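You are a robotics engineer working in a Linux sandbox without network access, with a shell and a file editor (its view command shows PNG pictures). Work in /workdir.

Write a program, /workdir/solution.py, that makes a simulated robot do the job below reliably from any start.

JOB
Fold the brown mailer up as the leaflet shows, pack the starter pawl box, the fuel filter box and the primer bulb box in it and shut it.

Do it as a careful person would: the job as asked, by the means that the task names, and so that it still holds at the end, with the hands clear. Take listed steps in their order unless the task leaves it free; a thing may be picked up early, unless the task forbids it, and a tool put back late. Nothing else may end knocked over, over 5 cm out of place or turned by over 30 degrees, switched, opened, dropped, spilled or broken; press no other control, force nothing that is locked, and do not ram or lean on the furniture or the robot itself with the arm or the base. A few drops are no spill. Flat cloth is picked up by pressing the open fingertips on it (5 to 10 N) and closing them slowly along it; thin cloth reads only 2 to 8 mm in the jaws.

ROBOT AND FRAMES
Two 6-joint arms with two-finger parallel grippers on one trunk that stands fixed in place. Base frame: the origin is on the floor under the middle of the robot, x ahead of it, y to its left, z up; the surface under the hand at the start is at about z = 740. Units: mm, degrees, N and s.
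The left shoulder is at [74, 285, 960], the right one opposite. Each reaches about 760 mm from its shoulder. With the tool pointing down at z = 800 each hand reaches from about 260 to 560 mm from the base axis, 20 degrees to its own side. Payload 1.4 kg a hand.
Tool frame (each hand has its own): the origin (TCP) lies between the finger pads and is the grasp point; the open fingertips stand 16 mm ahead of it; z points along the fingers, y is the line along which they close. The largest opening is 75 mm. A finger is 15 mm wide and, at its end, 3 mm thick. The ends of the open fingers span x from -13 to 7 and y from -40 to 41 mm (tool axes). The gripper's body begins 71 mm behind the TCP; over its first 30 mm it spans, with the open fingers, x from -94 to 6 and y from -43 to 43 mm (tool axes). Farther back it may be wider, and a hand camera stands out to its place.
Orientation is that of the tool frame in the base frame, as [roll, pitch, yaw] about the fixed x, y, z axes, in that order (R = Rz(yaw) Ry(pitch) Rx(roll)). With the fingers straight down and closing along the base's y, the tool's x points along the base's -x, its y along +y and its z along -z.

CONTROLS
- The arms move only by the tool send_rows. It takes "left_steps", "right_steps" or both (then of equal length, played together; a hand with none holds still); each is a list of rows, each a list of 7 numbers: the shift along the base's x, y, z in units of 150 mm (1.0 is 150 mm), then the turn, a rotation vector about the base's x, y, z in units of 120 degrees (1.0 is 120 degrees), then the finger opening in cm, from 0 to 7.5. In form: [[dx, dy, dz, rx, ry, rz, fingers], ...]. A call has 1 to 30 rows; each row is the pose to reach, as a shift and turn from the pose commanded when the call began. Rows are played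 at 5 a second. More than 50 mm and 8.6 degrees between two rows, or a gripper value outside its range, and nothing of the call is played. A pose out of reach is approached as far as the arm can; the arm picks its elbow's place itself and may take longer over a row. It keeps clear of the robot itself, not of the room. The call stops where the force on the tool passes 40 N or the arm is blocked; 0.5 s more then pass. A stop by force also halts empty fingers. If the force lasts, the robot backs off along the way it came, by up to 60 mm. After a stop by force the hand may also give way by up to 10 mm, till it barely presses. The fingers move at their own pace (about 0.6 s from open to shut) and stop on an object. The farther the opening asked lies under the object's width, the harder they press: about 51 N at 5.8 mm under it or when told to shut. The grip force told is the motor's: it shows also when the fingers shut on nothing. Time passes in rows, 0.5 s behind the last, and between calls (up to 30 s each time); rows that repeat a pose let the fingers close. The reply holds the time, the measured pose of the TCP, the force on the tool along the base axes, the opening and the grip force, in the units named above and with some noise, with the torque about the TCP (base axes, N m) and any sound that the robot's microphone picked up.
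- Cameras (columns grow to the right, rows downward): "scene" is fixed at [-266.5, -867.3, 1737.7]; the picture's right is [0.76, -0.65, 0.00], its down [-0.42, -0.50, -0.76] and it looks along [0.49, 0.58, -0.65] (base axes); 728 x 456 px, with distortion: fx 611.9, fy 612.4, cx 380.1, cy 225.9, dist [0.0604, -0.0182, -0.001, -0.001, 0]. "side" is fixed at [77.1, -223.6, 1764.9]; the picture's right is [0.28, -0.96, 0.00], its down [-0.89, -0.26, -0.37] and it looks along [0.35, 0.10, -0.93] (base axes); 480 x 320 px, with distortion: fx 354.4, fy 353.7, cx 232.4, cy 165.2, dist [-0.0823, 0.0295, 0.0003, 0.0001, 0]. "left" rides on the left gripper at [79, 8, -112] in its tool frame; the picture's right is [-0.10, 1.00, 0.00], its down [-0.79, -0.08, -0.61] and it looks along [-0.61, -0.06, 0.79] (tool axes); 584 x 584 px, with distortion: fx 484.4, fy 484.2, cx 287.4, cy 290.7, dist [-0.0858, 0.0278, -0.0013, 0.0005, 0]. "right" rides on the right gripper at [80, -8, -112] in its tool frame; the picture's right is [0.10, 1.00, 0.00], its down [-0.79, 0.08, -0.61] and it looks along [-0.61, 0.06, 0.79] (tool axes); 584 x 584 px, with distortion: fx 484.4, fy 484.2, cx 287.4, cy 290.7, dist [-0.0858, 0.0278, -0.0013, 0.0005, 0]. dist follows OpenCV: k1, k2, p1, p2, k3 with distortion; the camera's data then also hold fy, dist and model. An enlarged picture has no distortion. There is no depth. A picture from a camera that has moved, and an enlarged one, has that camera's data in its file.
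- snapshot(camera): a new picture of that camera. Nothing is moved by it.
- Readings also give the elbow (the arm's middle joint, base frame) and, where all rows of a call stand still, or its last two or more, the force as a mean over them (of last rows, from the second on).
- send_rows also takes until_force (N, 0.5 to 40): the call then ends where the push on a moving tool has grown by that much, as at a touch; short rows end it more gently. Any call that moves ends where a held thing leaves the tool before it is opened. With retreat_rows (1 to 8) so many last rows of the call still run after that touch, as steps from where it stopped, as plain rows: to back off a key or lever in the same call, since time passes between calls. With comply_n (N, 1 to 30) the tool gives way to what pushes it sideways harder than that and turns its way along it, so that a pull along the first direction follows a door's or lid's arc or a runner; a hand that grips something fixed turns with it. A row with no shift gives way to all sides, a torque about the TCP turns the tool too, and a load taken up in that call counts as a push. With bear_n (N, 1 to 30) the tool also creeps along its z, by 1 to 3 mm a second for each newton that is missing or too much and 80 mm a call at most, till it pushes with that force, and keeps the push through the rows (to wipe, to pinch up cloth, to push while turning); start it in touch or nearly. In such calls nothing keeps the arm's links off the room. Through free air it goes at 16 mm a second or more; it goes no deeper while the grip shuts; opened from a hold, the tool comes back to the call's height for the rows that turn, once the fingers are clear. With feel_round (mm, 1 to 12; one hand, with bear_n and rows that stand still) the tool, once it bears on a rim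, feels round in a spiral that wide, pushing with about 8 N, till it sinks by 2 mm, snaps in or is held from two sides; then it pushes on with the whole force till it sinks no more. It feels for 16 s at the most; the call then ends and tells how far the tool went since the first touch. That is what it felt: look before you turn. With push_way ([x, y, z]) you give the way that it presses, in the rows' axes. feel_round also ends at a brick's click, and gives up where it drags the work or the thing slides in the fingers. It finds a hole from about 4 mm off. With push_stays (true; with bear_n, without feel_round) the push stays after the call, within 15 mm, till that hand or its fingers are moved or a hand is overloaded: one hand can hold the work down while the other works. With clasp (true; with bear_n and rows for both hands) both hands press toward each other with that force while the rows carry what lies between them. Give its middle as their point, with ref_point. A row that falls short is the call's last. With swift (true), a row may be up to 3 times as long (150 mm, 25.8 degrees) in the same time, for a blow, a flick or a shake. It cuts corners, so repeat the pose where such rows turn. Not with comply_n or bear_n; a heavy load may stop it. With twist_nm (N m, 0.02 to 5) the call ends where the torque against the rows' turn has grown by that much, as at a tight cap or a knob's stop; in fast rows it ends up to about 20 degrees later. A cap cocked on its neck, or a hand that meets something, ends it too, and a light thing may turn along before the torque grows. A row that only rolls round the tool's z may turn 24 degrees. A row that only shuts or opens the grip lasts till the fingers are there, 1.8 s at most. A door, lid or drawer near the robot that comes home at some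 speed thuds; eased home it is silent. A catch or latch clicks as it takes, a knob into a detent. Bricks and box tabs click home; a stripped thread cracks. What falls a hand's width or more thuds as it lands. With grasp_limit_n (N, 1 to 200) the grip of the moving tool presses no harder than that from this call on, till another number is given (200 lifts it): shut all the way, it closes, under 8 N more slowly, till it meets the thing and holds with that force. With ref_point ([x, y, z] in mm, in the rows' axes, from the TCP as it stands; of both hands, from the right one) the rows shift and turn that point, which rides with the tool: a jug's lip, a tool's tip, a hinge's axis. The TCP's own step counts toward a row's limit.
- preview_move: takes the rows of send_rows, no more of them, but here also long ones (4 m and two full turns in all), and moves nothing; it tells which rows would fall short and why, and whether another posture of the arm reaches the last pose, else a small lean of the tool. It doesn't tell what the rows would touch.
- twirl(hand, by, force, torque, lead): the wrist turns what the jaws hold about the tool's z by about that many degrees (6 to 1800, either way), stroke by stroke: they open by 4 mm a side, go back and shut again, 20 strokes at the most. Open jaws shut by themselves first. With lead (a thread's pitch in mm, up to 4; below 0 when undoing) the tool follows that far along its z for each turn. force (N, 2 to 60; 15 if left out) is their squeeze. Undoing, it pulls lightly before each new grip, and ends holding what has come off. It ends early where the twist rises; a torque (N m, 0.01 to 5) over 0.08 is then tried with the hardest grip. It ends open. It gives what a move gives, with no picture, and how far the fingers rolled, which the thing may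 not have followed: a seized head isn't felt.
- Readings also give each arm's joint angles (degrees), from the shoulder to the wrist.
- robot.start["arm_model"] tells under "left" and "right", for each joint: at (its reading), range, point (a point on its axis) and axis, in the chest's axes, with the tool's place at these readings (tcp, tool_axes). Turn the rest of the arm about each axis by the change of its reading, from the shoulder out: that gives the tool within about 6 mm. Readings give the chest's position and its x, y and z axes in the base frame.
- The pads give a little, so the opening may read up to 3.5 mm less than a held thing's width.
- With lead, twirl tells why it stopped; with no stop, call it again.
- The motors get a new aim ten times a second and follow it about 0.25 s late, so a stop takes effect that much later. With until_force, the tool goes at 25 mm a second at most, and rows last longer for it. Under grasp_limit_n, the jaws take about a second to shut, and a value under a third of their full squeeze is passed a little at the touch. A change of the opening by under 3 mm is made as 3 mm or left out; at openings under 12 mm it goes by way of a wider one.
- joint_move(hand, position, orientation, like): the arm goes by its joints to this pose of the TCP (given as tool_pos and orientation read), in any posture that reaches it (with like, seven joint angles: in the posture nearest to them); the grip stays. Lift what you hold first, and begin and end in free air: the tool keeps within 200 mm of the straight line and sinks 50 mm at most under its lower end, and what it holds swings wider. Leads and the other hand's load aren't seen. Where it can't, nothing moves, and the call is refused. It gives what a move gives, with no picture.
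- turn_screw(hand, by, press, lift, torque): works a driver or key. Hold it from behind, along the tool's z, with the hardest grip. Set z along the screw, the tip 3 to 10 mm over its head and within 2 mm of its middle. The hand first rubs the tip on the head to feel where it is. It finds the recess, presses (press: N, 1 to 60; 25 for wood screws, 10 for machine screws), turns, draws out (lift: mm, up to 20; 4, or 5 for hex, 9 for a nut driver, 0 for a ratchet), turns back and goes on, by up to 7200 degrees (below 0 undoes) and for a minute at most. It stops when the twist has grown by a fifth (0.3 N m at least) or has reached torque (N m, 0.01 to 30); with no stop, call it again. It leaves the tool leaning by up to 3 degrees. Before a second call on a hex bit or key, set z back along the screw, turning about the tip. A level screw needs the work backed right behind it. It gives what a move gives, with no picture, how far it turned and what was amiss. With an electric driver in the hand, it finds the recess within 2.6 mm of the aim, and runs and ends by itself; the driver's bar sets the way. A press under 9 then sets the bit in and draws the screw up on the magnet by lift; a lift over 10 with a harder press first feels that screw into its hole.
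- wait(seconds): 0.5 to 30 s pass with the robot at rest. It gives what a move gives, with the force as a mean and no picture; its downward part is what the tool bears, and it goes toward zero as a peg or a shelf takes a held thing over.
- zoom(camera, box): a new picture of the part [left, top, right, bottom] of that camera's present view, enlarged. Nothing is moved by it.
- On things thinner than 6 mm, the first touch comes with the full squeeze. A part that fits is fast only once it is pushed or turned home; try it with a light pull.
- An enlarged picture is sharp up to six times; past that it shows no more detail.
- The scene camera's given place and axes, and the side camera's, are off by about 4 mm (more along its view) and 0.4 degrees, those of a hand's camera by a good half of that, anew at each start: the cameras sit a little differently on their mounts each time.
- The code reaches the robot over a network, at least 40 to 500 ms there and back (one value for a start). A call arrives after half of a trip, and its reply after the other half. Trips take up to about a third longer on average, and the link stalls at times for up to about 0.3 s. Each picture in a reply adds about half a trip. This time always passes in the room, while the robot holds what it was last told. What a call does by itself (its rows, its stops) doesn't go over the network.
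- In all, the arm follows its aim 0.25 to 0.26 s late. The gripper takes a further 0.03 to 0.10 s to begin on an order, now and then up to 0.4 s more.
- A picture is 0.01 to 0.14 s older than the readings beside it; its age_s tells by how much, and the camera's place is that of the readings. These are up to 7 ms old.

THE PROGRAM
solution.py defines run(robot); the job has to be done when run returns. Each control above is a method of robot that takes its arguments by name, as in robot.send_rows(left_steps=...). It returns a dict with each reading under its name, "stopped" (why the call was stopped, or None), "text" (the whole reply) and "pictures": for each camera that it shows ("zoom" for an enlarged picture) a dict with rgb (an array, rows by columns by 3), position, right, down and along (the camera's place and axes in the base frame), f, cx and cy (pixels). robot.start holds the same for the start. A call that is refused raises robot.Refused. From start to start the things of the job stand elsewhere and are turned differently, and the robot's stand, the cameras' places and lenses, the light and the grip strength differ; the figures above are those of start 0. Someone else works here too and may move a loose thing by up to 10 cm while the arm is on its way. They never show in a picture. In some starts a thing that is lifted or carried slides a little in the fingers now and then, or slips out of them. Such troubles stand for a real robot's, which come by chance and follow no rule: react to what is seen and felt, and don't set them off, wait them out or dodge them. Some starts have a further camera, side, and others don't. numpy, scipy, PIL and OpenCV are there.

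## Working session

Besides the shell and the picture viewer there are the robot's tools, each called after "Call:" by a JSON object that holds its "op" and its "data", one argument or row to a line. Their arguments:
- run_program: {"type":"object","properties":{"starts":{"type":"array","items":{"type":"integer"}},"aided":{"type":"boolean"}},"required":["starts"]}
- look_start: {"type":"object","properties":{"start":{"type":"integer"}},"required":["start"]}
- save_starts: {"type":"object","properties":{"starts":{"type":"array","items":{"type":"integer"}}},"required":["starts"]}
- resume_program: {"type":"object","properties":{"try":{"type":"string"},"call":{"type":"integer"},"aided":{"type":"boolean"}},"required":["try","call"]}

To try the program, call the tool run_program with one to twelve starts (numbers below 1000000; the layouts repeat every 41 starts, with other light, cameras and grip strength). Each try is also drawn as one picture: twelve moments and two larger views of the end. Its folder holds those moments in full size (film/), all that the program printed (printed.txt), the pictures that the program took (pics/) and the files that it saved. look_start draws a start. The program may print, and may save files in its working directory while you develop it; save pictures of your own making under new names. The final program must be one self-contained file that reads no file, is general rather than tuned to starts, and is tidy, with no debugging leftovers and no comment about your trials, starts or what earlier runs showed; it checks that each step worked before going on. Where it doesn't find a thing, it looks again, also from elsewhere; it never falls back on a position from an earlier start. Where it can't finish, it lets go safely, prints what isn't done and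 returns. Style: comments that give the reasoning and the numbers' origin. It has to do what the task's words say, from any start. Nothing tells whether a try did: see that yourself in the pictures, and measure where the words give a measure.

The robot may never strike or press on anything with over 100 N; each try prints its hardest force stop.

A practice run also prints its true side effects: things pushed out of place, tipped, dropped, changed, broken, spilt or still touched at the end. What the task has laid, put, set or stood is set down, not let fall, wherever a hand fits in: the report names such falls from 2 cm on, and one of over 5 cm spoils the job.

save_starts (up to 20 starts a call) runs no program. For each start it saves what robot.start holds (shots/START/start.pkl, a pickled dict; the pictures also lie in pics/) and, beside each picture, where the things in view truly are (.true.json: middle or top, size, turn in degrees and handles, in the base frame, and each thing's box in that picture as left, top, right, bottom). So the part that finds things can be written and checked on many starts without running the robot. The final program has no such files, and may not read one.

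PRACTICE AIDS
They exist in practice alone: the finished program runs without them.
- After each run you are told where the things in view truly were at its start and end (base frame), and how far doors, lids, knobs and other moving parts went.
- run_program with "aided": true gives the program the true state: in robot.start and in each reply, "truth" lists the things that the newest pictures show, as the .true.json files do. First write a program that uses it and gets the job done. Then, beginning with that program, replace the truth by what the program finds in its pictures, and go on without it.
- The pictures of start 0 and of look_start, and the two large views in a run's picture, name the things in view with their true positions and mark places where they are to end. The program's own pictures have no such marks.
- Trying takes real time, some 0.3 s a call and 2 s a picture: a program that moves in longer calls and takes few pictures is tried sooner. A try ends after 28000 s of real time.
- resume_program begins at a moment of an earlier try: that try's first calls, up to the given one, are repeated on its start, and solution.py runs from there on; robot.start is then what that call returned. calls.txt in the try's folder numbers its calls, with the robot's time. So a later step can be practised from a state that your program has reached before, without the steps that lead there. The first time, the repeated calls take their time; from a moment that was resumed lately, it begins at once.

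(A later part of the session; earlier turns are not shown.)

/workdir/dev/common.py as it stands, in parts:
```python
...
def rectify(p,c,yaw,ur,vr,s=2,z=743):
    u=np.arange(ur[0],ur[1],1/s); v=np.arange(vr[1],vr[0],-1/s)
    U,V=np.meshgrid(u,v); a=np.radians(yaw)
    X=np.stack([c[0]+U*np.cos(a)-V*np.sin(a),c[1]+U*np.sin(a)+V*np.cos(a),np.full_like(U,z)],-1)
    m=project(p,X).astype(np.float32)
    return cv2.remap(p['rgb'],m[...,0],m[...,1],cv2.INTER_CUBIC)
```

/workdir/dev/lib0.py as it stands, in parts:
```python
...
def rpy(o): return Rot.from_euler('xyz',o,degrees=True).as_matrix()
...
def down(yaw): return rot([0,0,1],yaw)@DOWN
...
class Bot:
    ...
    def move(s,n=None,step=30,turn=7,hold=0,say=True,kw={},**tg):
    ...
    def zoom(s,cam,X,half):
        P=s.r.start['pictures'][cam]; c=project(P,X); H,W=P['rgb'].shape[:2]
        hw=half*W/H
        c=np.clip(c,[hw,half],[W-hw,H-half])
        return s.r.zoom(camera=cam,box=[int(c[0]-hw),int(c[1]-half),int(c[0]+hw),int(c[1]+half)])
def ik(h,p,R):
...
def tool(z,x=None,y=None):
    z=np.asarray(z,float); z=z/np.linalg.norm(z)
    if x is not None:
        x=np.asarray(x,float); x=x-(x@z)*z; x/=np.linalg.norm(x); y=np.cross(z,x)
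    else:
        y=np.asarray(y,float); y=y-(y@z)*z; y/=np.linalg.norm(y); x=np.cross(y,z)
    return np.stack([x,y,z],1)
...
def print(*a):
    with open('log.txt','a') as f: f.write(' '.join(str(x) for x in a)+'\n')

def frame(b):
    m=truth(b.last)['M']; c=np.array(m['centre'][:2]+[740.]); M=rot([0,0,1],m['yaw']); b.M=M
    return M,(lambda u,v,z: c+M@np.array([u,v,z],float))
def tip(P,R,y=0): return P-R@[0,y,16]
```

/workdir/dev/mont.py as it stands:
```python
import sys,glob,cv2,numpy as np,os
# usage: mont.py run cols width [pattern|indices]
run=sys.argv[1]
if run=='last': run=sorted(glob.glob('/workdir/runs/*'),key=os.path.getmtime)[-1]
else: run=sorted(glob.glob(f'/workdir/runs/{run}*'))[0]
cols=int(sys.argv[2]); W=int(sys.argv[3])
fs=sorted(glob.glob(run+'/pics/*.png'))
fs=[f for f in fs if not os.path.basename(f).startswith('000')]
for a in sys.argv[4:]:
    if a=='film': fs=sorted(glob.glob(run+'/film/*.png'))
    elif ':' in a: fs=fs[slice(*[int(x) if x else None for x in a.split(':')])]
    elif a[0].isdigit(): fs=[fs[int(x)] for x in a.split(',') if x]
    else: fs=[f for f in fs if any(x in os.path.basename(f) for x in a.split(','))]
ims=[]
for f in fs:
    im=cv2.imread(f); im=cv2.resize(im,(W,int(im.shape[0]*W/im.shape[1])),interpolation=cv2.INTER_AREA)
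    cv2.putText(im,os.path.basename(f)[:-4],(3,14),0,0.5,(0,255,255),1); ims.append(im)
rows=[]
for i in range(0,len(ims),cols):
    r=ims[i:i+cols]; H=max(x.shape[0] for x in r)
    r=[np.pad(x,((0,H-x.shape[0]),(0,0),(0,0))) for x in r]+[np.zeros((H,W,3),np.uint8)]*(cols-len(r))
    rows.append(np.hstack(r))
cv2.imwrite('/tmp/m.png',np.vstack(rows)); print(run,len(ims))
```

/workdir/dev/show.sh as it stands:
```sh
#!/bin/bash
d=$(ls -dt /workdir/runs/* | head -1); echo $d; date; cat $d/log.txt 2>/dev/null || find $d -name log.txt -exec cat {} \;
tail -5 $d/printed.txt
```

Call:
{"op": "run_program", "data": {
  "starts": [19],
  "aided": true
}}

```text
start 19: the program ran to its end; ended at 68 s after 28 calls; force stops 0; side effects: order is still touched; picture: runs/010_start19/film.png
truly, at the start (base frame, mm): brown mailer middle [396.0, 21.0, 741.0], turned -69.0 degrees; starter pawl box middle [591.0, 289.0, 751.0], turned 116.0 degrees; brown mailer inside top [400.0, 22.0, 743.0], turned -69.0 degrees; fuel filter box middle [448.0, 266.0, 752.0], turned 152.0 degrees; primer bulb box middle [362.0, -325.0, 750.0], turned 146.0 degrees; brown mailer right front ear middle [357.0, -122.0, 741.0], turned to -0.0 degrees (shut 90.0, open 0.0); brown mailer front wall middle [314.0, -10.0, 741.0], turned to 0.0 degrees (shut 90.0, open 0.0); brown mailer right outer wall middle [442.0, -101.0, 741.0], turned to -0.0 degrees (shut 90.0, open 0.0); brown mailer right wall top middle [454.0, -133.0, 741.0], turned to 0.0 degrees (shut 90.0, open 0.0); brown mailer right inner wall middle [466.0, -165.0, 741.0], turned to 0.0 degrees (shut 90.0, open 0.0); brown mailer right back ear middle [519.0, -61.0, 741.0], turned to 0.0 degrees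 (shut 90.0, open 0.0); brown mailer left front ear middle [273.0, 103.0, 741.0], turned to -0.0 degrees (shut 90.0, open 0.0); brown mailer back wall middle [478.0, 52.0, 741.0], turned to -0.0 degrees (shut 90.0, open 0.0); brown mailer left outer wall middle [350.0, 143.0, 741.0], turned to -0.0 degrees (shut 90.0, open 0.0); brown mailer left inner wall middle [326.0, 207.0, 741.0], turned to 0.0 degrees (shut 90.0, open 0.0); brown mailer left wall top middle [338.0, 175.0, 741.0], turned to 0.0 degrees (shut 90.0, open 0.0)
truly, at the end (base frame, mm): brown mailer middle [396.0, 20.0, 741.0], turned -69.0 degrees; starter pawl box middle [591.0, 289.0, 751.0], turned 116.0 degrees; brown mailer inside top [400.0, 22.0, 743.0], turned -69.0 degrees; fuel filter box middle [448.0, 266.0, 752.0], turned 152.0 degrees; primer bulb box middle [362.0, -325.0, 750.0], turned 146.0 degrees; brown mailer back wall middle [479.0, 51.0, 741.0], turned to 0.0 degrees (shut 90.0, open 0.0); brown mailer left outer wall middle [350.0, 142.0, 742.0], turned to 0.0 degrees (shut 90.0, open 0.0); brown mailer right inner wall middle [461.0, -151.0, 772.0], turned to 1.8 degrees (shut 90.0, open 0.0); brown mailer left back ear middle [435.0, 163.0, 742.0], turned to 0.0 degrees (shut 90.0, open 0.0); brown mailer front wall middle [314.0, -11.0, 741.0], turned to 0.0 degrees (shut 90.0, open 0.0); brown mailer left wall top middle [338.0, 175.0, 742.0], turned to -0.0 degrees (shut 90.0, open 0.0); brown mailer left front ear middle [273.0, 102.0, 742.0], turned to 0.0 degrees (shut 90.0, open 0.0); brown mailer right wall top middle [454.0, -133.0, 744.0], turned to 52.9 degrees (shut 90.0, open 0.0); brown mailer left inner wall middle [326.0, 207.0, 742.0], turned to -0.0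 degrees (shut 90.0, open 0.0); brown mailer right outer wall middle [442.0, -101.0, 741.0], turned to -0.0 degrees (shut 90.0, open 0.0); brown mailer lid middle [560.0, 82.0, 741.0], turned to -0.0 degrees (shut 90.0, open 0.0)
truly, parts that move: brown mailer right front ear turns from 90 (shut) to 0 (open) degrees: -0 at the start, -0 to -0 on the way, 0 at the end; brown mailer front wall turns from 90 (shut) to 0 (open) degrees: 0 at the start, 0 to 0 on the way, 0 at the end; brown mailer right outer wall turns from 90 (shut) to 0 (open) degrees: -0 at the start, -0 to 13.5 on the way, -0 at the end; brown mailer right wall top turns from 90 (shut) to 0 (open) degrees: 0 at the start, 0 to 106.5 on the way, 52.9 at the end; brown mailer right inner wall turns from 90 (shut) to 0 (open) degrees: 0 at the start, -1.6 to 15.3 on the way, 1.8 at the end; brown mailer right back ear turns from 90 (shut) to 0 (open) degrees: 0 at the start, 0 to 0 on the way, 0 at the end; brown mailer left front ear turns from 90 (shut) to 0 (open) degrees: -0 at the start, -0 to -0 on the way, 0 at the end; brown mailer back wall turns from 90 (shut) to 0 (open) degrees: -0 at the start, -0 to -0 on the way, 0 at the end
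```

```bash
cd /workdir; dev/show.sh; python3 dev/mont.py last 4 400 right
```

```text
/workdir/runs/010_start19
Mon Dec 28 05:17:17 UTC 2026
9.6 l err [ 1.4  2.9 41.5] F [-6.  -3.7 21.4] o 0.0 M [396, 21, 741] -69.0 t0 |  ?L,T,LI,Rw,Lw
9.6 r err [1.4 1.5 7.7] F [-1.2 -2.9  1.1] o 50.0 M [396, 21, 741] -69.0 t0 |  ?L,T,LI,Rw,Lw
11.0 r err [16.1  2.7  6.5] F [4.7 3.  3.6] o 50.0 M [396, 21, 741] -69.0 t0 |  ?L,T,LI,Rw,Lw
12.9 l err [-16.3   2.9  40.7] F [-9.5 -1.3 20.8] o 0.0 M [396, 21, 741] -69.0 t0 |  ?L,T,LI,Rw,Lw
12.9 r err [26.5  4.5  5.8] F [5.7 3.9 3.3] o 50.2 M [396, 21, 741] -69.0 t0 |  ?L,T,LI,Rw,Lw
13.9 r err [ 25.9   3.  -16.5] F [ 4.4  0.1 -2.1] o 50.5 M [396, 21, 741] -69.0 t0 | RO=2 RT=1 RI=1 ?L,T,LI,Rw,Lw
15.0 r err [ 26.3   3.1 -12.8] F [ 4.9  0.3 -0.6] o 50.5 M [396, 21, 741] -69.0 t0 | RO=5 RT=9 RI=8 ?L,T,LI,Rw,Lw
16.0 r err [ 25.4   3.2 -11.3] F [ 5.2  1.3 -0.5] o 50.5 M [396, 21, 741] -69.0 t0 | RO=8 RT=18 RI=15 ?L,T,LI,Rw,Lw
17.2 r err [  2.6  -2.4 -10. ] F [ 1.2  4.3 -1. ] o 50.0 M [396, 21, 741] -69.0 t0 | RT=9 RI=-2 ?L,T,LI,Rw,Lw
18.3 r err [  3.6  -3.6 -12.2] F [-0.2 -1.4 -0.5] o 50.0 M [396, 21, 741] -69.0 t0 | RT=9 RI=-2 ?L,T,LI,Rw,Lw
20.0 r err [0.2 1.3 2.4] F [-2.9 -5.9 -0.4] o 50.0 M [396, 21, 741] -69.0 t0 | RT=9 RI=-2 ?T,RFe,RBe,Rw,Lw
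25.6 r err [0.7 1.3 2.4] F [-0.9 -0.9  0.3] o 50.0 M [396, 21, 741] -69.0 t0 | RT=9 RI=-2 ?T,RFe,RBe,Rw,Lw
27.3 r err [3.9 2.3 7.4] F [-0.6 -1.6  1.1] o 50.0 M [396, 21, 741] -69.0 t0 | RT=9 RI=-2 ?L,T,LI,Rw,Lw
28.7 r err [21.2  3.6  1.6] F [5.8 4.6 3.6] o 50.2 M [396, 21, 741] -69.0 t0 | RT=9 RI=-1 ?L,T,LI,Rw,Lw
30.0 r err [31.6  1.6 -9.3] F [7.  3.3 1.4] o 50.5 M [396, 21, 741] -69.0 t0 | RT=20 RI=6 ?L,T,LI,Rw,Lw
31.2 r err [26.6  1.6  1.6] F [4.6 0.4 4.7] o 50.2 M [396, 21, 741] -69.0 t0 | RT=54 RI=15 ?L,T,LI,Rw,Lw
32.5 r err [ 15.3   0.7 -11.5] F [ 1.8  5.4 -0.8] o 50.2 M [396, 21, 741] -69.0 t0 | RO=14 RT=92 RI=12 ?L,T,LI,Rw,Lw
  NOTE ['right hand out of reach, approached as far as the arm can: row 2 (row 2: the arm would meet the other arm; short by 6.0 mm and 0.0 degrees)']
33.5 r err [0. 0. 0.] F [ 1.5  4.4 -0.3] o 50.0 M [396, 21, 741] -69.0 t0 | RO=12 RT=106 RI=11 ?L,T,LI,Rw,Lw
35.4 r err [-11.4   1.2  11.4] F [-2.4 -8.  -0.9] o 50.0 M [396, 21, 741] -69.0 t0 | RT=53 RI=2 ?T,RFe,RBe,Rw,Lw
46.0 r err [-11.4   2.3  11.8] F [-1.4 -3.6  0.6] o 50.0 M [396, 21, 741] -69.0 t0 | RT=53 RI=2 ?T,RFe,RBe,Rw,Lw
56.6 r err [-11.2   2.5  11.8] F [-1.3 -2.9 -0.3] o 50.0 M [396, 20, 741] -69.0 t0 | RT=53 RI=2 ?T,RFe,RBe,Rw,Lw
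67.3 r err [-11.1   2.7  11.7] F [-0.9 -2.6  0.3] o 50.0 M [396, 20, 741] -69.0 t0 | RT=53 RI=2 ?T,RFe,RBe,Rw,Lw
/workdir/runs/010_start19 4
```

View /tmp/m.png

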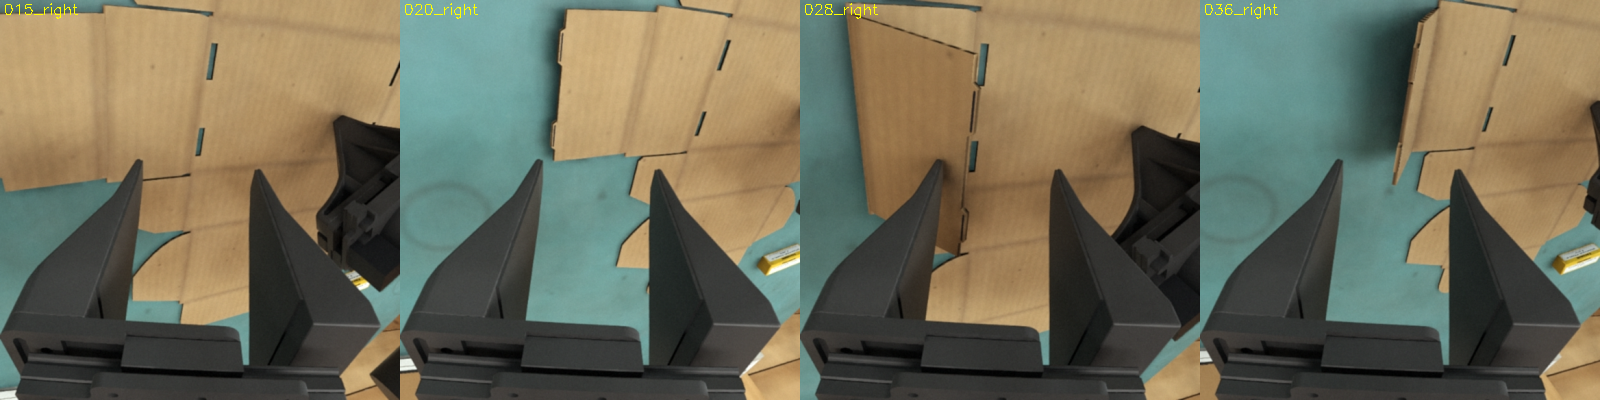

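```bash
cd /workdir; cat > /tmp/e.py <<'EOF'
def run(robot):
    b=Bot(robot)
    M,W=frame(b)
    def RR(t):
        th=np.radians(t); return M@tool([0,-np.sin(th),-np.cos(th)],x=[1,0,0])
    sy=1 if (RR(0)[:,1]@M[:,1])>0 else -1      # side of the inner finger
    U=50
    def P(v,z,t,o,oc=None): return (tip(W(U,v,z),RR(t),sy*o/2),RR(t),o if oc is None else oc)
    b.move(right=P(-50,60,-2,75),say=0)
    b.move(right=P(-50,15,-2,75))
    b.move(right=P(-50,-15,-2,75),step=8)
    robot.snapshot(camera='scene'); robot.snapshot(camera='right')
    b.move(right=P(-50,-15,-2,69,40),n=3,hold=3,kw=dict(grasp_limit_n=6))
    robot.snapshot(camera='right')
    for t in (8,16,24,32,40):
        b.move(right=P(-50,-15,t,68,40),n=2)
    robot.snapshot(camera='right')
    b.move(right=P(-50,-15,40,68,75),n=2,hold=2)
    b.move(right=P(-50,-15,0,75))
    robot.snapshot(camera='right')
EOF
cat dev/lib0.py /tmp/e.py > solution.py
```

```text
(no output)
```

Call:
{"op": "run_program", "data": {
  "starts": [19],
  "aided": true
}}

```text
start 19: the program ran to its end; ended at 19 s after 16 calls; force stops 0; side effects: order front is still touched; picture: runs/011_start19/film.png
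truly, at the start (base frame, mm): brown mailer middle [396.0, 21.0, 741.0], turned -69.0 degrees; starter pawl box middle [591.0, 289.0, 751.0], turned 116.0 degrees; brown mailer inside top [400.0, 22.0, 743.0], turned -69.0 degrees; fuel filter box middle [448.0, 266.0, 752.0], turned 152.0 degrees; primer bulb box middle [362.0, -325.0, 750.0], turned 146.0 degrees; brown mailer right front ear middle [357.0, -122.0, 741.0], turned to -0.0 degrees (shut 90.0, open 0.0); brown mailer front wall middle [314.0, -10.0, 741.0], turned to 0.0 degrees (shut 90.0, open 0.0); brown mailer right outer wall middle [442.0, -101.0, 741.0], turned to -0.0 degrees (shut 90.0, open 0.0); brown mailer right wall top middle [454.0, -133.0, 741.0], turned to 0.0 degrees (shut 90.0, open 0.0); brown mailer right inner wall middle [466.0, -165.0, 741.0], turned to 0.0 degrees (shut 90.0, open 0.0); brown mailer right back ear middle [519.0, -61.0, 741.0], turned to 0.0 degrees (shut 90.0, open 0.0); brown mailer left front ear middle [273.0, 103.0, 741.0], turned to -0.0 degrees (shut 90.0, open 0.0); brown mailer back wall middle [478.0, 52.0, 741.0], turned to -0.0 degrees (shut 90.0, open 0.0); brown mailer left outer wall middle [350.0, 143.0, 741.0], turned to -0.0 degrees (shut 90.0, open 0.0); brown mailer left inner wall middle [326.0, 207.0, 741.0], turned to 0.0 degrees (shut 90.0, open 0.0); brown mailer left wall top middle [338.0, 175.0, 741.0], turned to 0.0 degrees (shut 90.0, open 0.0)
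truly, at the end (base frame, mm): brown mailer middle [424.0, 39.0, 742.0], turned -67.0 degrees; starter pawl box middle [591.0, 289.0, 751.0], turned 116.0 degrees; brown mailer inside top [428.0, 41.0, 743.0], turned -67.0 degrees; fuel filter box middle [448.0, 266.0, 752.0], turned 152.0 degrees; primer bulb box middle [362.0, -325.0, 750.0], turned 146.0 degrees; brown mailer front wall middle [343.0, 5.0, 741.0], turned to 0.0 degrees (shut 90.0, open 0.0); brown mailer right front ear middle [390.0, -105.0, 742.0], turned to 0.1 degrees (shut 90.0, open 0.0); brown mailer right outer wall middle [474.0, -81.0, 742.0], turned to 0.0 degrees (shut 90.0, open 0.0); brown mailer right wall top middle [487.0, -113.0, 742.0], turned to -0.0 degrees (shut 90.0, open 0.0); brown mailer left front ear middle [298.0, 116.0, 742.0], turned to 0.2 degrees (shut 90.0, open 0.0); brown mailer right inner wall middle [500.0, -145.0, 742.0], turned to -0.0 degrees (shut 90.0, open 0.0); brown mailer back wall middle [505.0, 73.0, 742.0], turned to -0.0 degrees (shut 90.0, open 0.0); brown mailer right back ear middle [550.0, -39.0, 742.0], turned to 0.0 degrees (shut 90.0, open 0.0); brown mailer left outer wall middle [374.0, 159.0, 742.0], turned to 0.1 degrees (shut 90.0, open 0.0); brown mailer left wall top middle [361.0, 191.0, 742.0], turned to 0.0 degrees (shut 90.0, open 0.0); brown mailer left back ear middle [458.0, 183.0, 742.0], turned to 0.0 degrees (shut 90.0, open 0.0)
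truly, parts that move: brown mailer right front ear turns from 90 (shut) to 0 (open) degrees: -0 at the start, -0 to 0.1 on the way, 0.1 at the end; brown mailer front wall turns from 90 (shut) to 0 (open) degrees: 0 at the start, 0 to 0 on the way, 0 at the end; brown mailer right outer wall turns from 90 (shut) to 0 (open) degrees: -0 at the start, -0 to -0 on the way, 0 at the end; brown mailer right wall top turns from 90 (shut) to 0 (open) degrees: 0 at the start, 0 to 0 on the way, -0 at the end; brown mailer right inner wall turns from 90 (shut) to 0 (open) degrees: 0 at the start, 0 to 0 on the way, -0 at the end; brown mailer right back ear turns from 90 (shut) to 0 (open) degrees: 0 at the start, 0 to 0 on the way, 0 at the end; brown mailer left front ear turns from 90 (shut) to 0 (open) degrees: -0 at the start, -0 to 0.2 on the way, 0.2 at the end; brown mailer back wall turns from 90 (shut) to 0 (open) degrees: -0 at the start, -0 to -0 on the way, -0 at the end
```

```bash
cd /workdir; dev/show.sh; python3 dev/mont.py last 4 400 right
```

```text
/workdir/runs/011_start19
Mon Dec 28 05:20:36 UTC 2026
4.9 r err [-1.   2.2  6.4] F [-0.4 -0.3  0.6] o 75.0 M [396, 21, 741] -69.0 t0 |  ?L,T,LI,Rw,Lw
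6.3 r err [-1.2  2.2 18.8] F [ 0.8 -2.4 11.3] o 75.0 M [396, 21, 742] -69.0 t0 |  ?L,T,LI,Rw,Lw
10.8 r err [ 1.3 -9.  17.2] F [-0.2 -3.4 10.8] o 40.8 M [402, 23, 742] -69.0 t0 |  ?L,T,LI,Rw,Lw
12.1 r err [ 1.2 -9.8 14.5] F [-0.2 -4.5  6.9] o 40.0 M [402, 23, 742] -69.0 t0 |  ?L,T,LI,Rw,Lw
13.3 r err [  2.1 -10.4  13.9] F [ 0.5 -4.5  5.4] o 40.0 M [402, 23, 742] -69.0 t0 |  ?L,T,LI,Rw,Lw
14.3 r err [ 2.3 -9.4 13.3] F [ 0.7 -5.6  3.6] o 40.2 M [404, 24, 742] -69.0 t0 |  ?L,T,LI,Rw,Lw
15.4 r err [-3.3  4.8 11. ] F [ 2.2 -7.9  4.5] o 40.0 M [412, 31, 742] -68.0 t0 |  ?L,T,LI,Rw,Lw
  NOTE ['right hand out of reach, approached as far as the arm can: row 1 (row 1: joint 4 at its end (1 is at the shoulder); short by 4.0 mm and 4.0 degrees)']
16.2 r err [0. 0. 0.] F [ 1.2 -5.6  4.3] o 40.0 M [412, 31, 742] -68.0 t0 |  ?L,T,LI,Rw,Lw
  NOTE ['right hand out of reach, approached as far as the arm can: row 1 (row 1: joint 4 at its end (1 is at the shoulder); short by 4.0 mm and 5.0 degrees)']
17.3 r err [0. 0. 0.] F [ 2.4 -5.1  7.5] o 74.5 M [424, 39, 742] -67.0 t0 |  ?L,T,LI,Rw,Lw
18.9 r err [-5.2 13.4 13.4] F [-2.1 -1.3 17.1] o 74.8 M [424, 39, 742] -67.0 t0 |  ?L,T,LI,Rw,Lw
/workdir/runs/011_start19 4
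```

View /tmp/m.png

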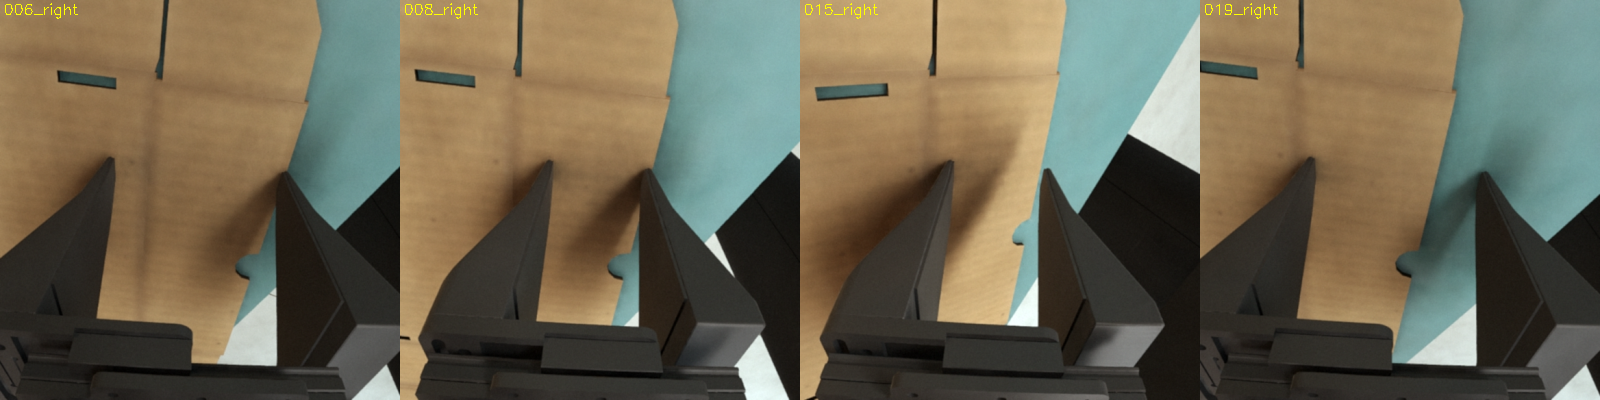

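```bash
cd /workdir; cat >> dev/lib0.py <<'EOF'
class Rec:
    """Wraps the robot and keeps every call and reply."""
    def __init__(s,robot): s._r=robot; s.start=robot.start; s.Refused=robot.Refused; s.log=[('start',{},robot.start)]
    def __getattr__(s,n):
        def f(**k):
            r=getattr(s._r,n)(**k); s.log.append((n,k,r)); return r
        return f
    def save(s): pickle.dump(s.log,open('rec.pkl','wb'))
EOF
cat > /tmp/e.py <<'EOF'
def run(robot):
    robot=Rec(robot)
    b=Bot(robot)
    M,W=frame(b)
    park={'left':([250,400,950],down(20),75),'right':([250,-400,950],down(-20),75)}
    b.move(**park,say=0)
    robot.snapshot(camera='scene')
    for u,v in ((-130,0),(130,0),(0,200),(0,-30)): b.zoom('scene',W(u,v,0),62)
    rng=np.random.default_rng(0)
    for h,sg in (('left',-1),('right',1)):
        n=0
        while n<16:
            P=W(sg*rng.uniform(-30,190),rng.uniform(-110,110),rng.uniform(25,140))
            z=np.array([rng.uniform(-.6,.6),rng.uniform(-.7,.7),-1]); yaw=np.radians(rng.uniform(-100,100)+sg*35)
            R=tool(z,x=[-np.cos(yaw),-np.sin(yaw),0]); q=ik(h,P+[0,0,16],R)
            if q is None or not(abs(q[3])<82 and abs(q[5])<110 and q[2]>40): continue
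            C=P+R@[80,0,-128]
            if C[0]<230 or C[2]<810 or (P+R@[-44,0,-200])[0]<230: continue
            al=R@[-.61,0,.79]; hit=C+al*(740-C[2])/al[2]; loc=M.T@(hit-W(0,0,0))
            if al[2]>-0.55 or abs(loc[0])>200 or not -110<loc[1]<200: continue
            b.move(**{h:(P+[0,0,16],R,75 if n%2 else 20)},hold=1,say=0)
            robot.log.append(('cmd',{h:b.cmd[h]},{}))
            robot.snapshot(camera=h); n+=1
        b.move(**{h:park[h]},say=0)
    robot.save()
EOF
cat dev/lib0.py /tmp/e.py > solution.py
```

```text
(no output)
```

Call:
{"op": "run_program", "data": {
  "starts": [19,14],
  "aided": true
}}

```text
start 19: the program ran to its end; ended at 124 s after 72 calls; force stops 0; side effects: none; picture: runs/012_start19/film.png
truly, at the start (base frame, mm): brown mailer middle [396.0, 21.0, 741.0], turned -69.0 degrees; starter pawl box middle [591.0, 289.0, 751.0], turned 116.0 degrees; brown mailer inside top [400.0, 22.0, 743.0], turned -69.0 degrees; fuel filter box middle [448.0, 266.0, 752.0], turned 152.0 degrees; primer bulb box middle [362.0, -325.0, 750.0], turned 146.0 degrees; brown mailer right front ear middle [357.0, -122.0, 741.0], turned to -0.0 degrees (shut 90.0, open 0.0); brown mailer front wall middle [314.0, -10.0, 741.0], turned to 0.0 degrees (shut 90.0, open 0.0); brown mailer right outer wall middle [442.0, -101.0, 741.0], turned to -0.0 degrees (shut 90.0, open 0.0); brown mailer right wall top middle [454.0, -133.0, 741.0], turned to 0.0 degrees (shut 90.0, open 0.0); brown mailer right inner wall middle [466.0, -165.0, 741.0], turned to 0.0 degrees (shut 90.0, open 0.0); brown mailer right back ear middle [519.0, -61.0, 741.0], turned to 0.0 degrees (shut 90.0, open 0.0); brown mailer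 left front ear middle [273.0, 103.0, 741.0], turned to -0.0 degrees (shut 90.0, open 0.0); brown mailer back wall middle [478.0, 52.0, 741.0], turned to -0.0 degrees (shut 90.0, open 0.0); brown mailer left outer wall middle [350.0, 143.0, 741.0], turned to -0.0 degrees (shut 90.0, open 0.0); brown mailer left inner wall middle [326.0, 207.0, 741.0], turned to 0.0 degrees (shut 90.0, open 0.0); brown mailer left wall top middle [338.0, 175.0, 741.0], turned to 0.0 degrees (shut 90.0, open 0.0)
truly, at the end (base frame, mm): brown mailer middle [396.0, 21.0, 741.0], turned -69.0 degrees; starter pawl box middle [591.0, 289.0, 751.0], turned 116.0 degrees; brown mailer inside top [400.0, 22.0, 743.0], turned -69.0 degrees; fuel filter box middle [448.0, 266.0, 752.0], turned 152.0 degrees; primer bulb box middle [362.0, -325.0, 750.0], turned 146.0 degrees; brown mailer left inner wall middle [326.0, 207.0, 741.0], turned to 0.0 degrees (shut 90.0, open 0.0); brown mailer left wall top middle [338.0, 175.0, 741.0], turned to 0.0 degrees (shut 90.0, open 0.0); brown mailer left outer wall middle [350.0, 143.0, 741.0], turned to -0.0 degrees (shut 90.0, open 0.0); brown mailer left front ear middle [273.0, 103.0, 741.0], turned to -0.0 degrees (shut 90.0, open 0.0); brown mailer left back ear middle [435.0, 164.0, 741.0], turned to 0.0 degrees (shut 90.0, open 0.0); brown mailer right front ear middle [357.0, -122.0, 741.0], turned to -0.0 degrees (shut 90.0, open 0.0); brown mailer right inner wall middle [466.0, -165.0, 741.0], turned to 0.0 degrees (shut 90.0, open 0.0); brown mailer right wall top middle [454.0, -133.0, 741.0], turned to 0.0 degrees (shut 90.0, open 0.0); brown mailer left lid wing middle [521.0, 186.0, 741.0], turned to 0.0 degrees (shut 90.0, open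 0.0); brown mailer right outer wall middle [442.0, -101.0, 741.0], turned to -0.0 degrees (shut 90.0, open 0.0); brown mailer front wall middle [314.0, -10.0, 741.0], turned to 0.0 degrees (shut 90.0, open 0.0)
truly, parts that move: brown mailer right front ear turns from 90 (shut) to 0 (open) degrees: -0 at the start, -0 to -0 on the way, -0 at the end; brown mailer front wall turns from 90 (shut) to 0 (open) degrees: 0 at the start, 0 to 0 on the way, 0 at the end; brown mailer right outer wall turns from 90 (shut) to 0 (open) degrees: -0 at the start, -0 to -0 on the way, -0 at the end; brown mailer right wall top turns from 90 (shut) to 0 (open) degrees: 0 at the start, 0 to 0 on the way, 0 at the end; brown mailer right inner wall turns from 90 (shut) to 0 (open) degrees: 0 at the start, 0 to 0 on the way, 0 at the end; brown mailer right back ear turns from 90 (shut) to 0 (open) degrees: 0 at the start, 0 to 0 on the way, 0 at the end; brown mailer left front ear turns from 90 (shut) to 0 (open) degrees: -0 at the start, -0 to -0 on the way, -0 at the end; brown mailer back wall turns from 90 (shut) to 0 (open) degrees: -0 at the start, -0 to -0 on the way, -0 at the end

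start 14: the program ran to its end; ended at 130 s after 72 calls; force stops 0; side effects: none; picture: runs/012_start14/film.png
truly, at the start (base frame, mm): brown mailer middle [367.0, -37.0, 741.0], turned -107.0 degrees; starter pawl box middle [370.0, 252.0, 751.0], turned -119.0 degrees; brown mailer inside top [371.0, -39.0, 743.0], turned -107.0 degrees; fuel filter box middle [599.0, 109.0, 752.0], turned 109.0 degrees; primer bulb box middle [275.0, -325.0, 750.0], turned 48.0 degrees; brown mailer right outer wall middle [329.0, -162.0, 741.0], turned to -0.0 degrees (shut 90.0, open 0.0); brown mailer right wall top middle [319.0, -195.0, 741.0], turned to 0.0 degrees (shut 90.0, open 0.0); brown mailer right back ear middle [415.0, -177.0, 741.0], turned to 0.0 degrees (shut 90.0, open 0.0); brown mailer right inner wall middle [309.0, -228.0, 741.0], turned to 0.0 degrees (shut 90.0, open 0.0); brown mailer right front ear middle [249.0, -127.0, 741.0], turned to -0.0 degrees (shut 90.0, open 0.0); brown mailer back wall middle [451.0, -63.0, 741.0], turned to -0.0 degrees (shut 90.0, open 0.0); brown mailer right lid wing middle [502.0, -194.0, 741.0], turned to 0.0 degrees (shut 90.0, open 0.0); brown mailer front wall middle [283.0, -12.0, 741.0], turned to 0.0 degrees (shut 90.0, open 0.0); brown mailer left front ear middle [319.0, 103.0, 741.0], turned to -0.0 degrees (shut 90.0, open 0.0); brown mailer lid middle [534.0, -88.0, 741.0], turned to -0.0 degrees (shut 90.0, open 0.0); brown mailer left wall top middle [415.0, 120.0, 741.0], turned to 0.0 degrees (shut 90.0, open 0.0)
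truly, at the end (base frame, mm): brown mailer middle [367.0, -37.0, 741.0], turned -107.0 degrees; starter pawl box middle [370.0, 252.0, 751.0], turned -119.0 degrees; brown mailer inside top [371.0, -39.0, 743.0], turned -107.0 degrees; fuel filter box middle [599.0, 109.0, 752.0], turned 109.0 degrees; primer bulb box middle [275.0, -325.0, 750.0], turned 48.0 degrees; brown mailer right inner wall middle [309.0, -228.0, 741.0], turned to 0.0 degrees (shut 90.0, open 0.0); brown mailer right wall top middle [319.0, -195.0, 741.0], turned to 0.0 degrees (shut 90.0, open 0.0); brown mailer right outer wall middle [329.0, -162.0, 741.0], turned to -0.0 degrees (shut 90.0, open 0.0); brown mailer right front ear middle [249.0, -127.0, 741.0], turned to -0.0 degrees (shut 90.0, open 0.0); brown mailer right back ear middle [415.0, -177.0, 741.0], turned to 0.0 degrees (shut 90.0, open 0.0); brown mailer left inner wall middle [425.0, 153.0, 741.0], turned to 0.0 degrees (shut 90.0, open 0.0); brown mailer left front ear middle [319.0, 103.0, 741.0], turned to -0.0 degrees (shut 90.0, open 0.0); brown mailer left wall top middle [415.0, 120.0, 741.0], turned to 0.0 degrees (shut 90.0, open 0.0); brown mailer right lid wing middle [502.0, -194.0, 741.0], turned to 0.0 degrees (shut 90.0, open 0.0); brown mailer left outer wall middle [405.0, 87.0, 741.0], turned to -0.0 degrees (shut 90.0, open 0.0); brown mailer front wall middle [283.0, -12.0, 741.0], turned to 0.0 degrees (shut 90.0, open 0.0)
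truly, parts that move: brown mailer right outer wall turns from 90 (shut) to 0 (open) degrees: -0 at the start, -0 to -0 on the way, -0 at the end; brown mailer right wall top turns from 90 (shut) to 0 (open) degrees: 0 at the start, 0 to 0 on the way, 0 at the end; brown mailer right back ear turns from 90 (shut) to 0 (open) degrees: 0 at the start, 0 to 0 on the way, 0 at the end; brown mailer right inner wall turns from 90 (shut) to 0 (open) degrees: 0 at the start, 0 to 0 on the way, 0 at the end; brown mailer right front ear turns from 90 (shut) to 0 (open) degrees: -0 at the start, -0 to -0 on the way, -0 at the end; brown mailer back wall turns from 90 (shut) to 0 (open) degrees: -0 at the start, -0 to -0 on the way, -0 at the end; brown mailer right lid wing turns from 90 (shut) to 0 (open) degrees: 0 at the start, 0 to 0 on the way, 0 at the end; brown mailer front wall turns from 90 (shut) to 0 (open) degrees: 0 at the start, 0 to 0 on the way, 0 at the end
```

```bash
cd /workdir; dev/show.sh; ls runs/01[23]*/; python3 dev/mont.py 012 8 200 left,right
```

```text
/workdir/runs/012_start14
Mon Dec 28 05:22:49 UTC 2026
runs/012_start14/:
calls.txt
film
film.png
pics
printed.txt
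rec.pkl
solution.py

runs/012_start19/:
calls.txt
film
film.png
pics
printed.txt
rec.pkl
solution.py
/workdir/runs/012_start14 32
```

View /tmp/m.png

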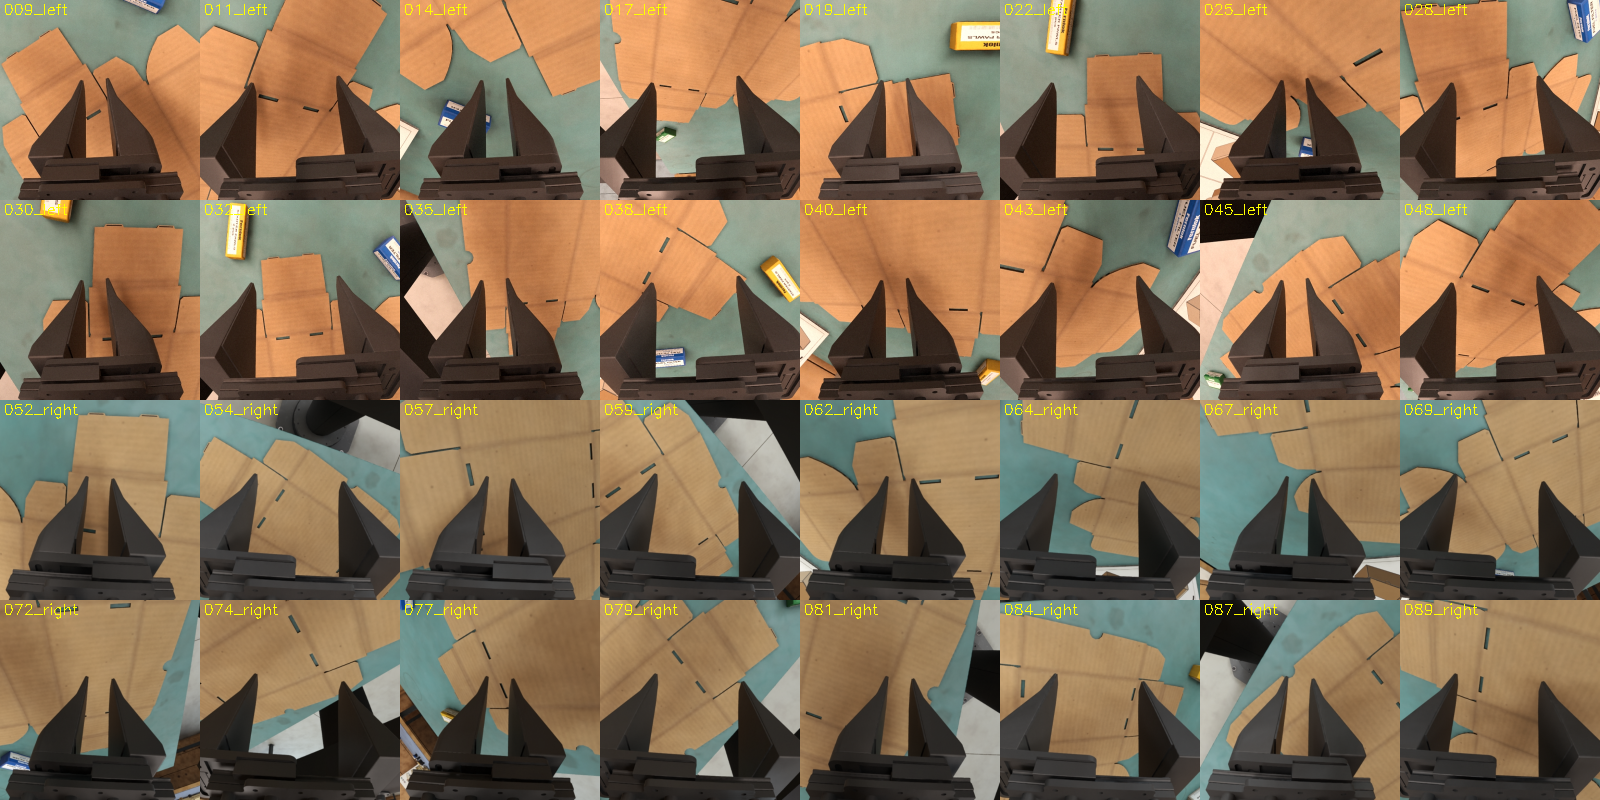

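```bash
cd /workdir; cat > /tmp/a.py <<'EOF'
import sys; sys.path.insert(0,'/workdir/dev')
from common import *
L=pickle.load(open('runs/012_start19/rec.pkl','rb'))
Z=[r['pictures']['zoom'] for n,k,r in L if n=='zoom']
print({k:v for k,v in Z[0].items() if k!='rgb'}); print([ (k,r['text']) for n,k,r in L if n=='zoom'][0])
s=4
ims=[rectify(p,[396,21],-69,(-245,245),(-135,300),s=s) for p in Z]
acc=np.zeros(ims[0].shape); w=np.zeros(ims[0].shape[:2])
for im in ims:
    m=cv2.erode((im.sum(2)>0).astype(np.uint8),np.ones((9,9)))
    acc+=im*m[...,None]; w+=m
im=(acc/np.maximum(w,1)[...,None]).astype(np.uint8)[:,:,::-1].copy()
cv2.imwrite('dev/rect.png',im)
g=im.copy()
for u in range(-240,245,10):
    for v in range(-130,300,10):
        cv2.circle(g,(int((u+245)*s),int((300-v)*s)),2 if (u%50 or v%50) else 4,(0,0,255) if (u%50 or v%50) else (255,0,0),-1)
cv2.imwrite('/tmp/m.png',g[:,(245-30)*s:])
EOF
python3 /tmp/a.py
```

```text
{'position': array([ 800.6, -441.3, 1666. ]), 'right': array([0.6672, 0.7449, 0.    ]), 'down': array([ 0.6398, -0.5731, -0.5121]), 'along': array([-0.3815,  0.3417, -0.8589]), 'f': 1589.6, 'cx': 185.6, 'cy': 430.7, 'age_s': 0.039}
({'camera': 'scene', 'box': [330, 108, 528, 232]}, '3.68 times; it has an f, cx and cy of its own')
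```

View /tmp/m.png

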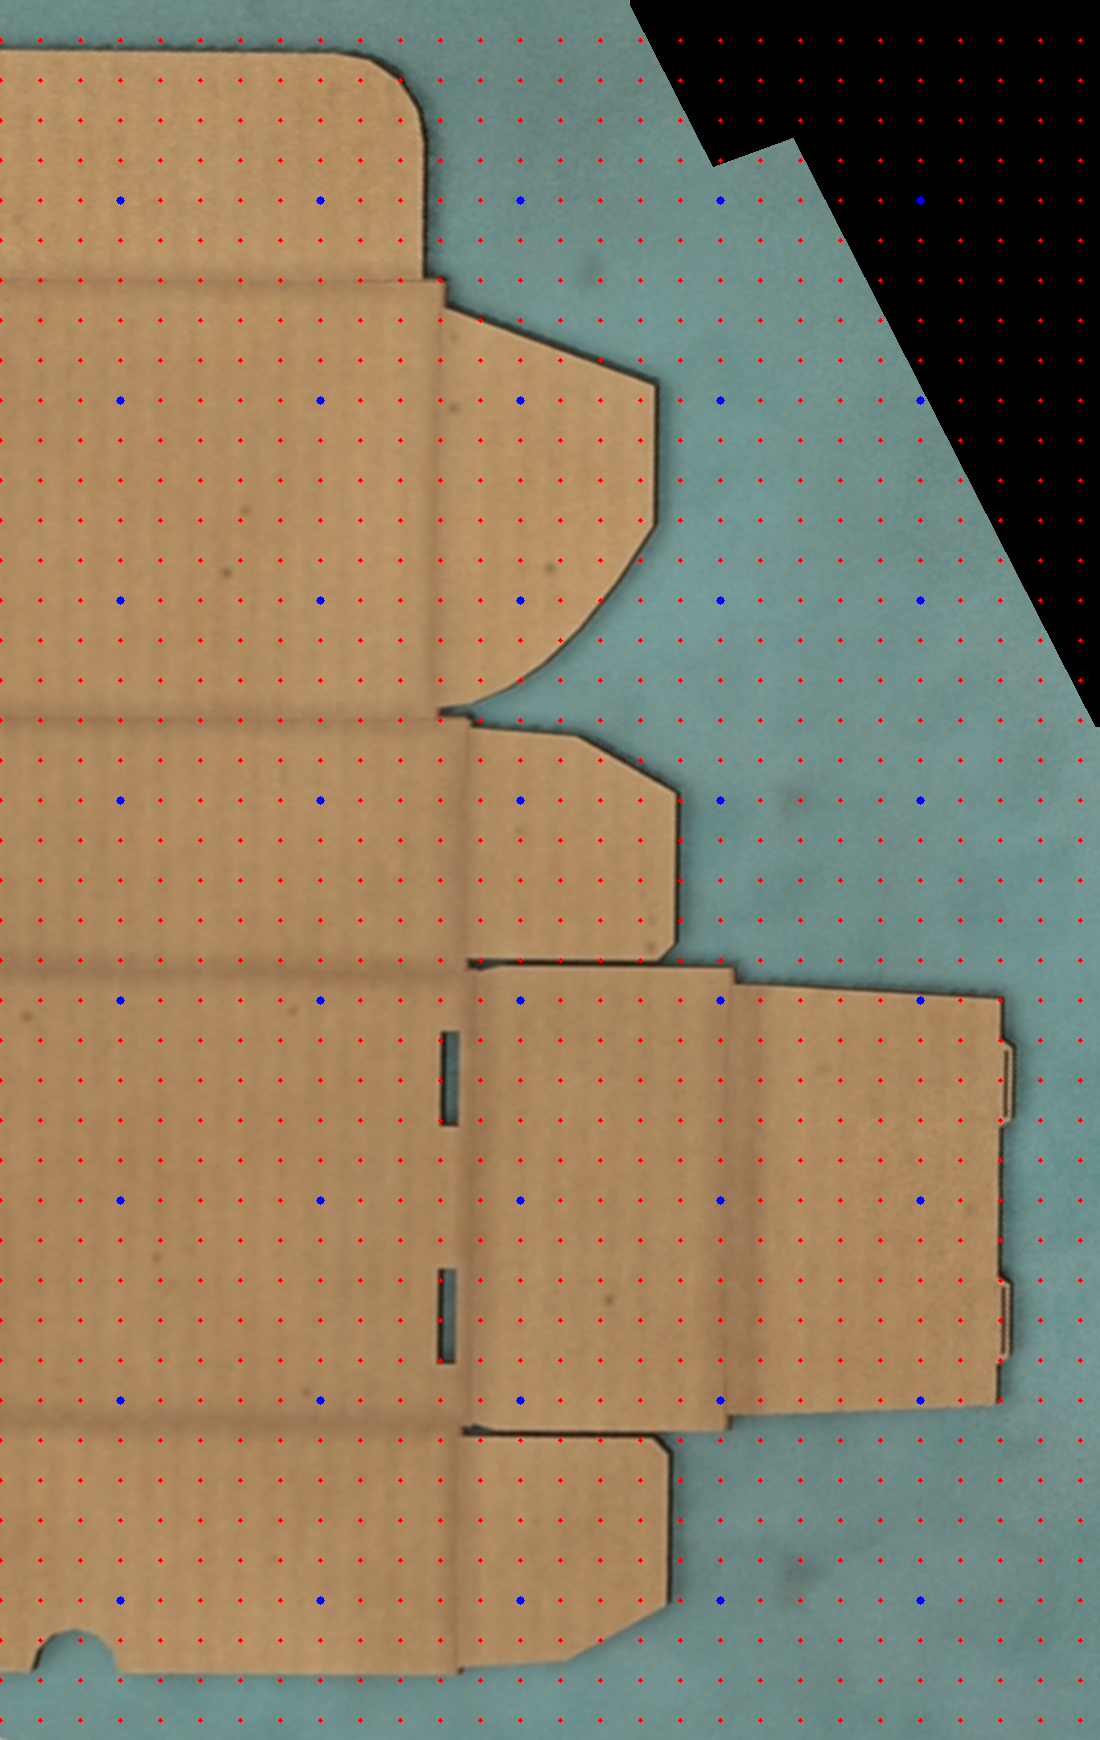

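```bash
cd /workdir; cat > dev/geo.py <<'EOF'
import numpy as np, cv2
def cv(px,py):
    vr=300-py/4; u=px/4-30+9.0-0.0095*vr; return (round(u,1),round(vr-1.2+0.0095*u,1))
half=[(461,1673),(461,1667),(568,1660),(668,1604),(668,1452),(655,1438),(463,1437),(463,1425),(472,1425),(495,1430),(729,1430),(729,1415),(996,1405),(997,1364),(1008,1356),(1008,1283),(998,1276)]
half2=[(1000,1127),(1011,1120),(1012,1047),(1001,1040),(1001,999),(734,985),(734,969),(500,967),(480,970),(468,970),(468,959),(660,959),(675,943),(676,794),(578,738),(470,727),(470,717),(439,716),(439,708),(470,704),(510,687),(547,661),(582,627),(618,581),(654,524),(654,386),(444,308),(444,282),(423,281),(424,140),(419,108),(400,79),(370,60),(340,54)]
if __name__=='__main__':
    print([cv(*p) for p in half]); print([cv(*p) for p in half2]); print([cv(*p) for p in [(441,1032),(459,1032),(459,1126),(441,1126),(438,1269),(456,1363),(76,1630),(34,1671),(119,1672)]])
EOF
python3 dev/geo.py
cat > /tmp/a.py <<'EOF'
import sys; sys.path.insert(0,'/workdir/dev')
from common import *
from lib0 import rpy
np.set_printoptions(precision=3,suppress=True)
for run in ('012_start19','012_start14'):
  L=pickle.load(open(f'runs/{run}/rec.pkl','rb'))
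  last=None; seen=set()
  for n,k,r in L:
    if 'clock' in r: last=r
    if n=='snapshot' and k['camera']!='scene' and k['camera'] not in seen:
        h=k['camera']; seen.add(h); p=r['pictures'][h]; R=rpy(last[h+'_orientation'])
        print(h,R.T@(p['position']-np.array(last[h+'_tool_pos'])),R.T@p['right'],R.T@p['along'],p['f'],p['cx'],p['cy'],p['dist'],r['text'])
ims=[]
for run in ('012_start19',):
  L=pickle.load(open(f'runs/{run}/rec.pkl','rb'))
  P=[r['pictures']['right'] for n,k,r in L if n=='snapshot' and k['camera']=='right']
  for j in (0,1): ims.append(np.max([p['rgb'] for p in P[j::2]],0))
cv2.imwrite('/tmp/m.png',np.hstack(ims)[:,:,::-1])
EOF
python3 /tmp/a.py
```

```text
[(95.4, -118.5), (95.4, -117.0), (122.1, -115.0), (147.0, -100.8), (146.6, -62.8), (143.3, -59.3), (95.3, -59.5), (95.3, -56.5), (97.5, -56.5), (103.3, -57.7), (161.8, -57.2), (161.8, -53.4), (228.5, -50.3), (228.6, -40.0), (231.4, -38.0), (231.2, -19.8), (228.7, -18.0)]
[(228.8, 19.2), (231.6, 21.0), (231.6, 39.3), (228.9, 41.0), (228.8, 51.2), (162.0, 54.1), (162.0, 58.1), (103.4, 58.0), (98.5, 57.2), (95.5, 57.2), (95.4, 60.0), (143.4, 60.4), (147.1, 64.4), (147.0, 101.7), (122.4, 115.5), (95.4, 118.0), (95.4, 120.5), (87.6, 120.6), (87.6, 122.6), (95.3, 123.7), (105.3, 128.1), (114.5, 134.6), (123.1, 143.2), (132.0, 154.8), (140.9, 169.1), (140.6, 203.6), (87.9, 222.6), (87.8, 229.1), (82.6, 229.3), (82.5, 264.6), (81.2, 272.6), (76.3, 279.8), (68.8, 284.5), (61.3, 285.9)]
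[(88.9, 41.6), (93.4, 41.7), (93.6, 18.2), (89.1, 18.1), (88.7, -17.6), (93.4, -41.1), (-1.0, -108.7), (-11.4, -119.1), (9.9, -119.1)]
left [  78.835    8.599 -111.549] [-0.098  0.995  0.   ] [-0.611 -0.06   0.79 ] 484.4 287.4 290.7 [-0.086  0.028 -0.001  0.001  0.   ] taken
right [  79.349   -8.916 -111.976] [ 0.097  0.995 -0.002] [-0.608  0.062  0.791] 484.4 287.4 290.7 [-0.086  0.028 -0.001  0.001  0.   ] taken
left [  79.97     7.507 -111.242] [-0.097  0.995 -0.001] [-0.61  -0.059  0.79 ] 484.4 287.4 290.7 [-0.086  0.028 -0.001  0.001  0.   ] taken
right [  79.262   -7.096 -112.042] [0.097 0.995 0.001] [-0.609  0.059  0.791] 484.4 287.4 290.7 [-0.086  0.028 -0.001  0.001  0.   ] taken
```

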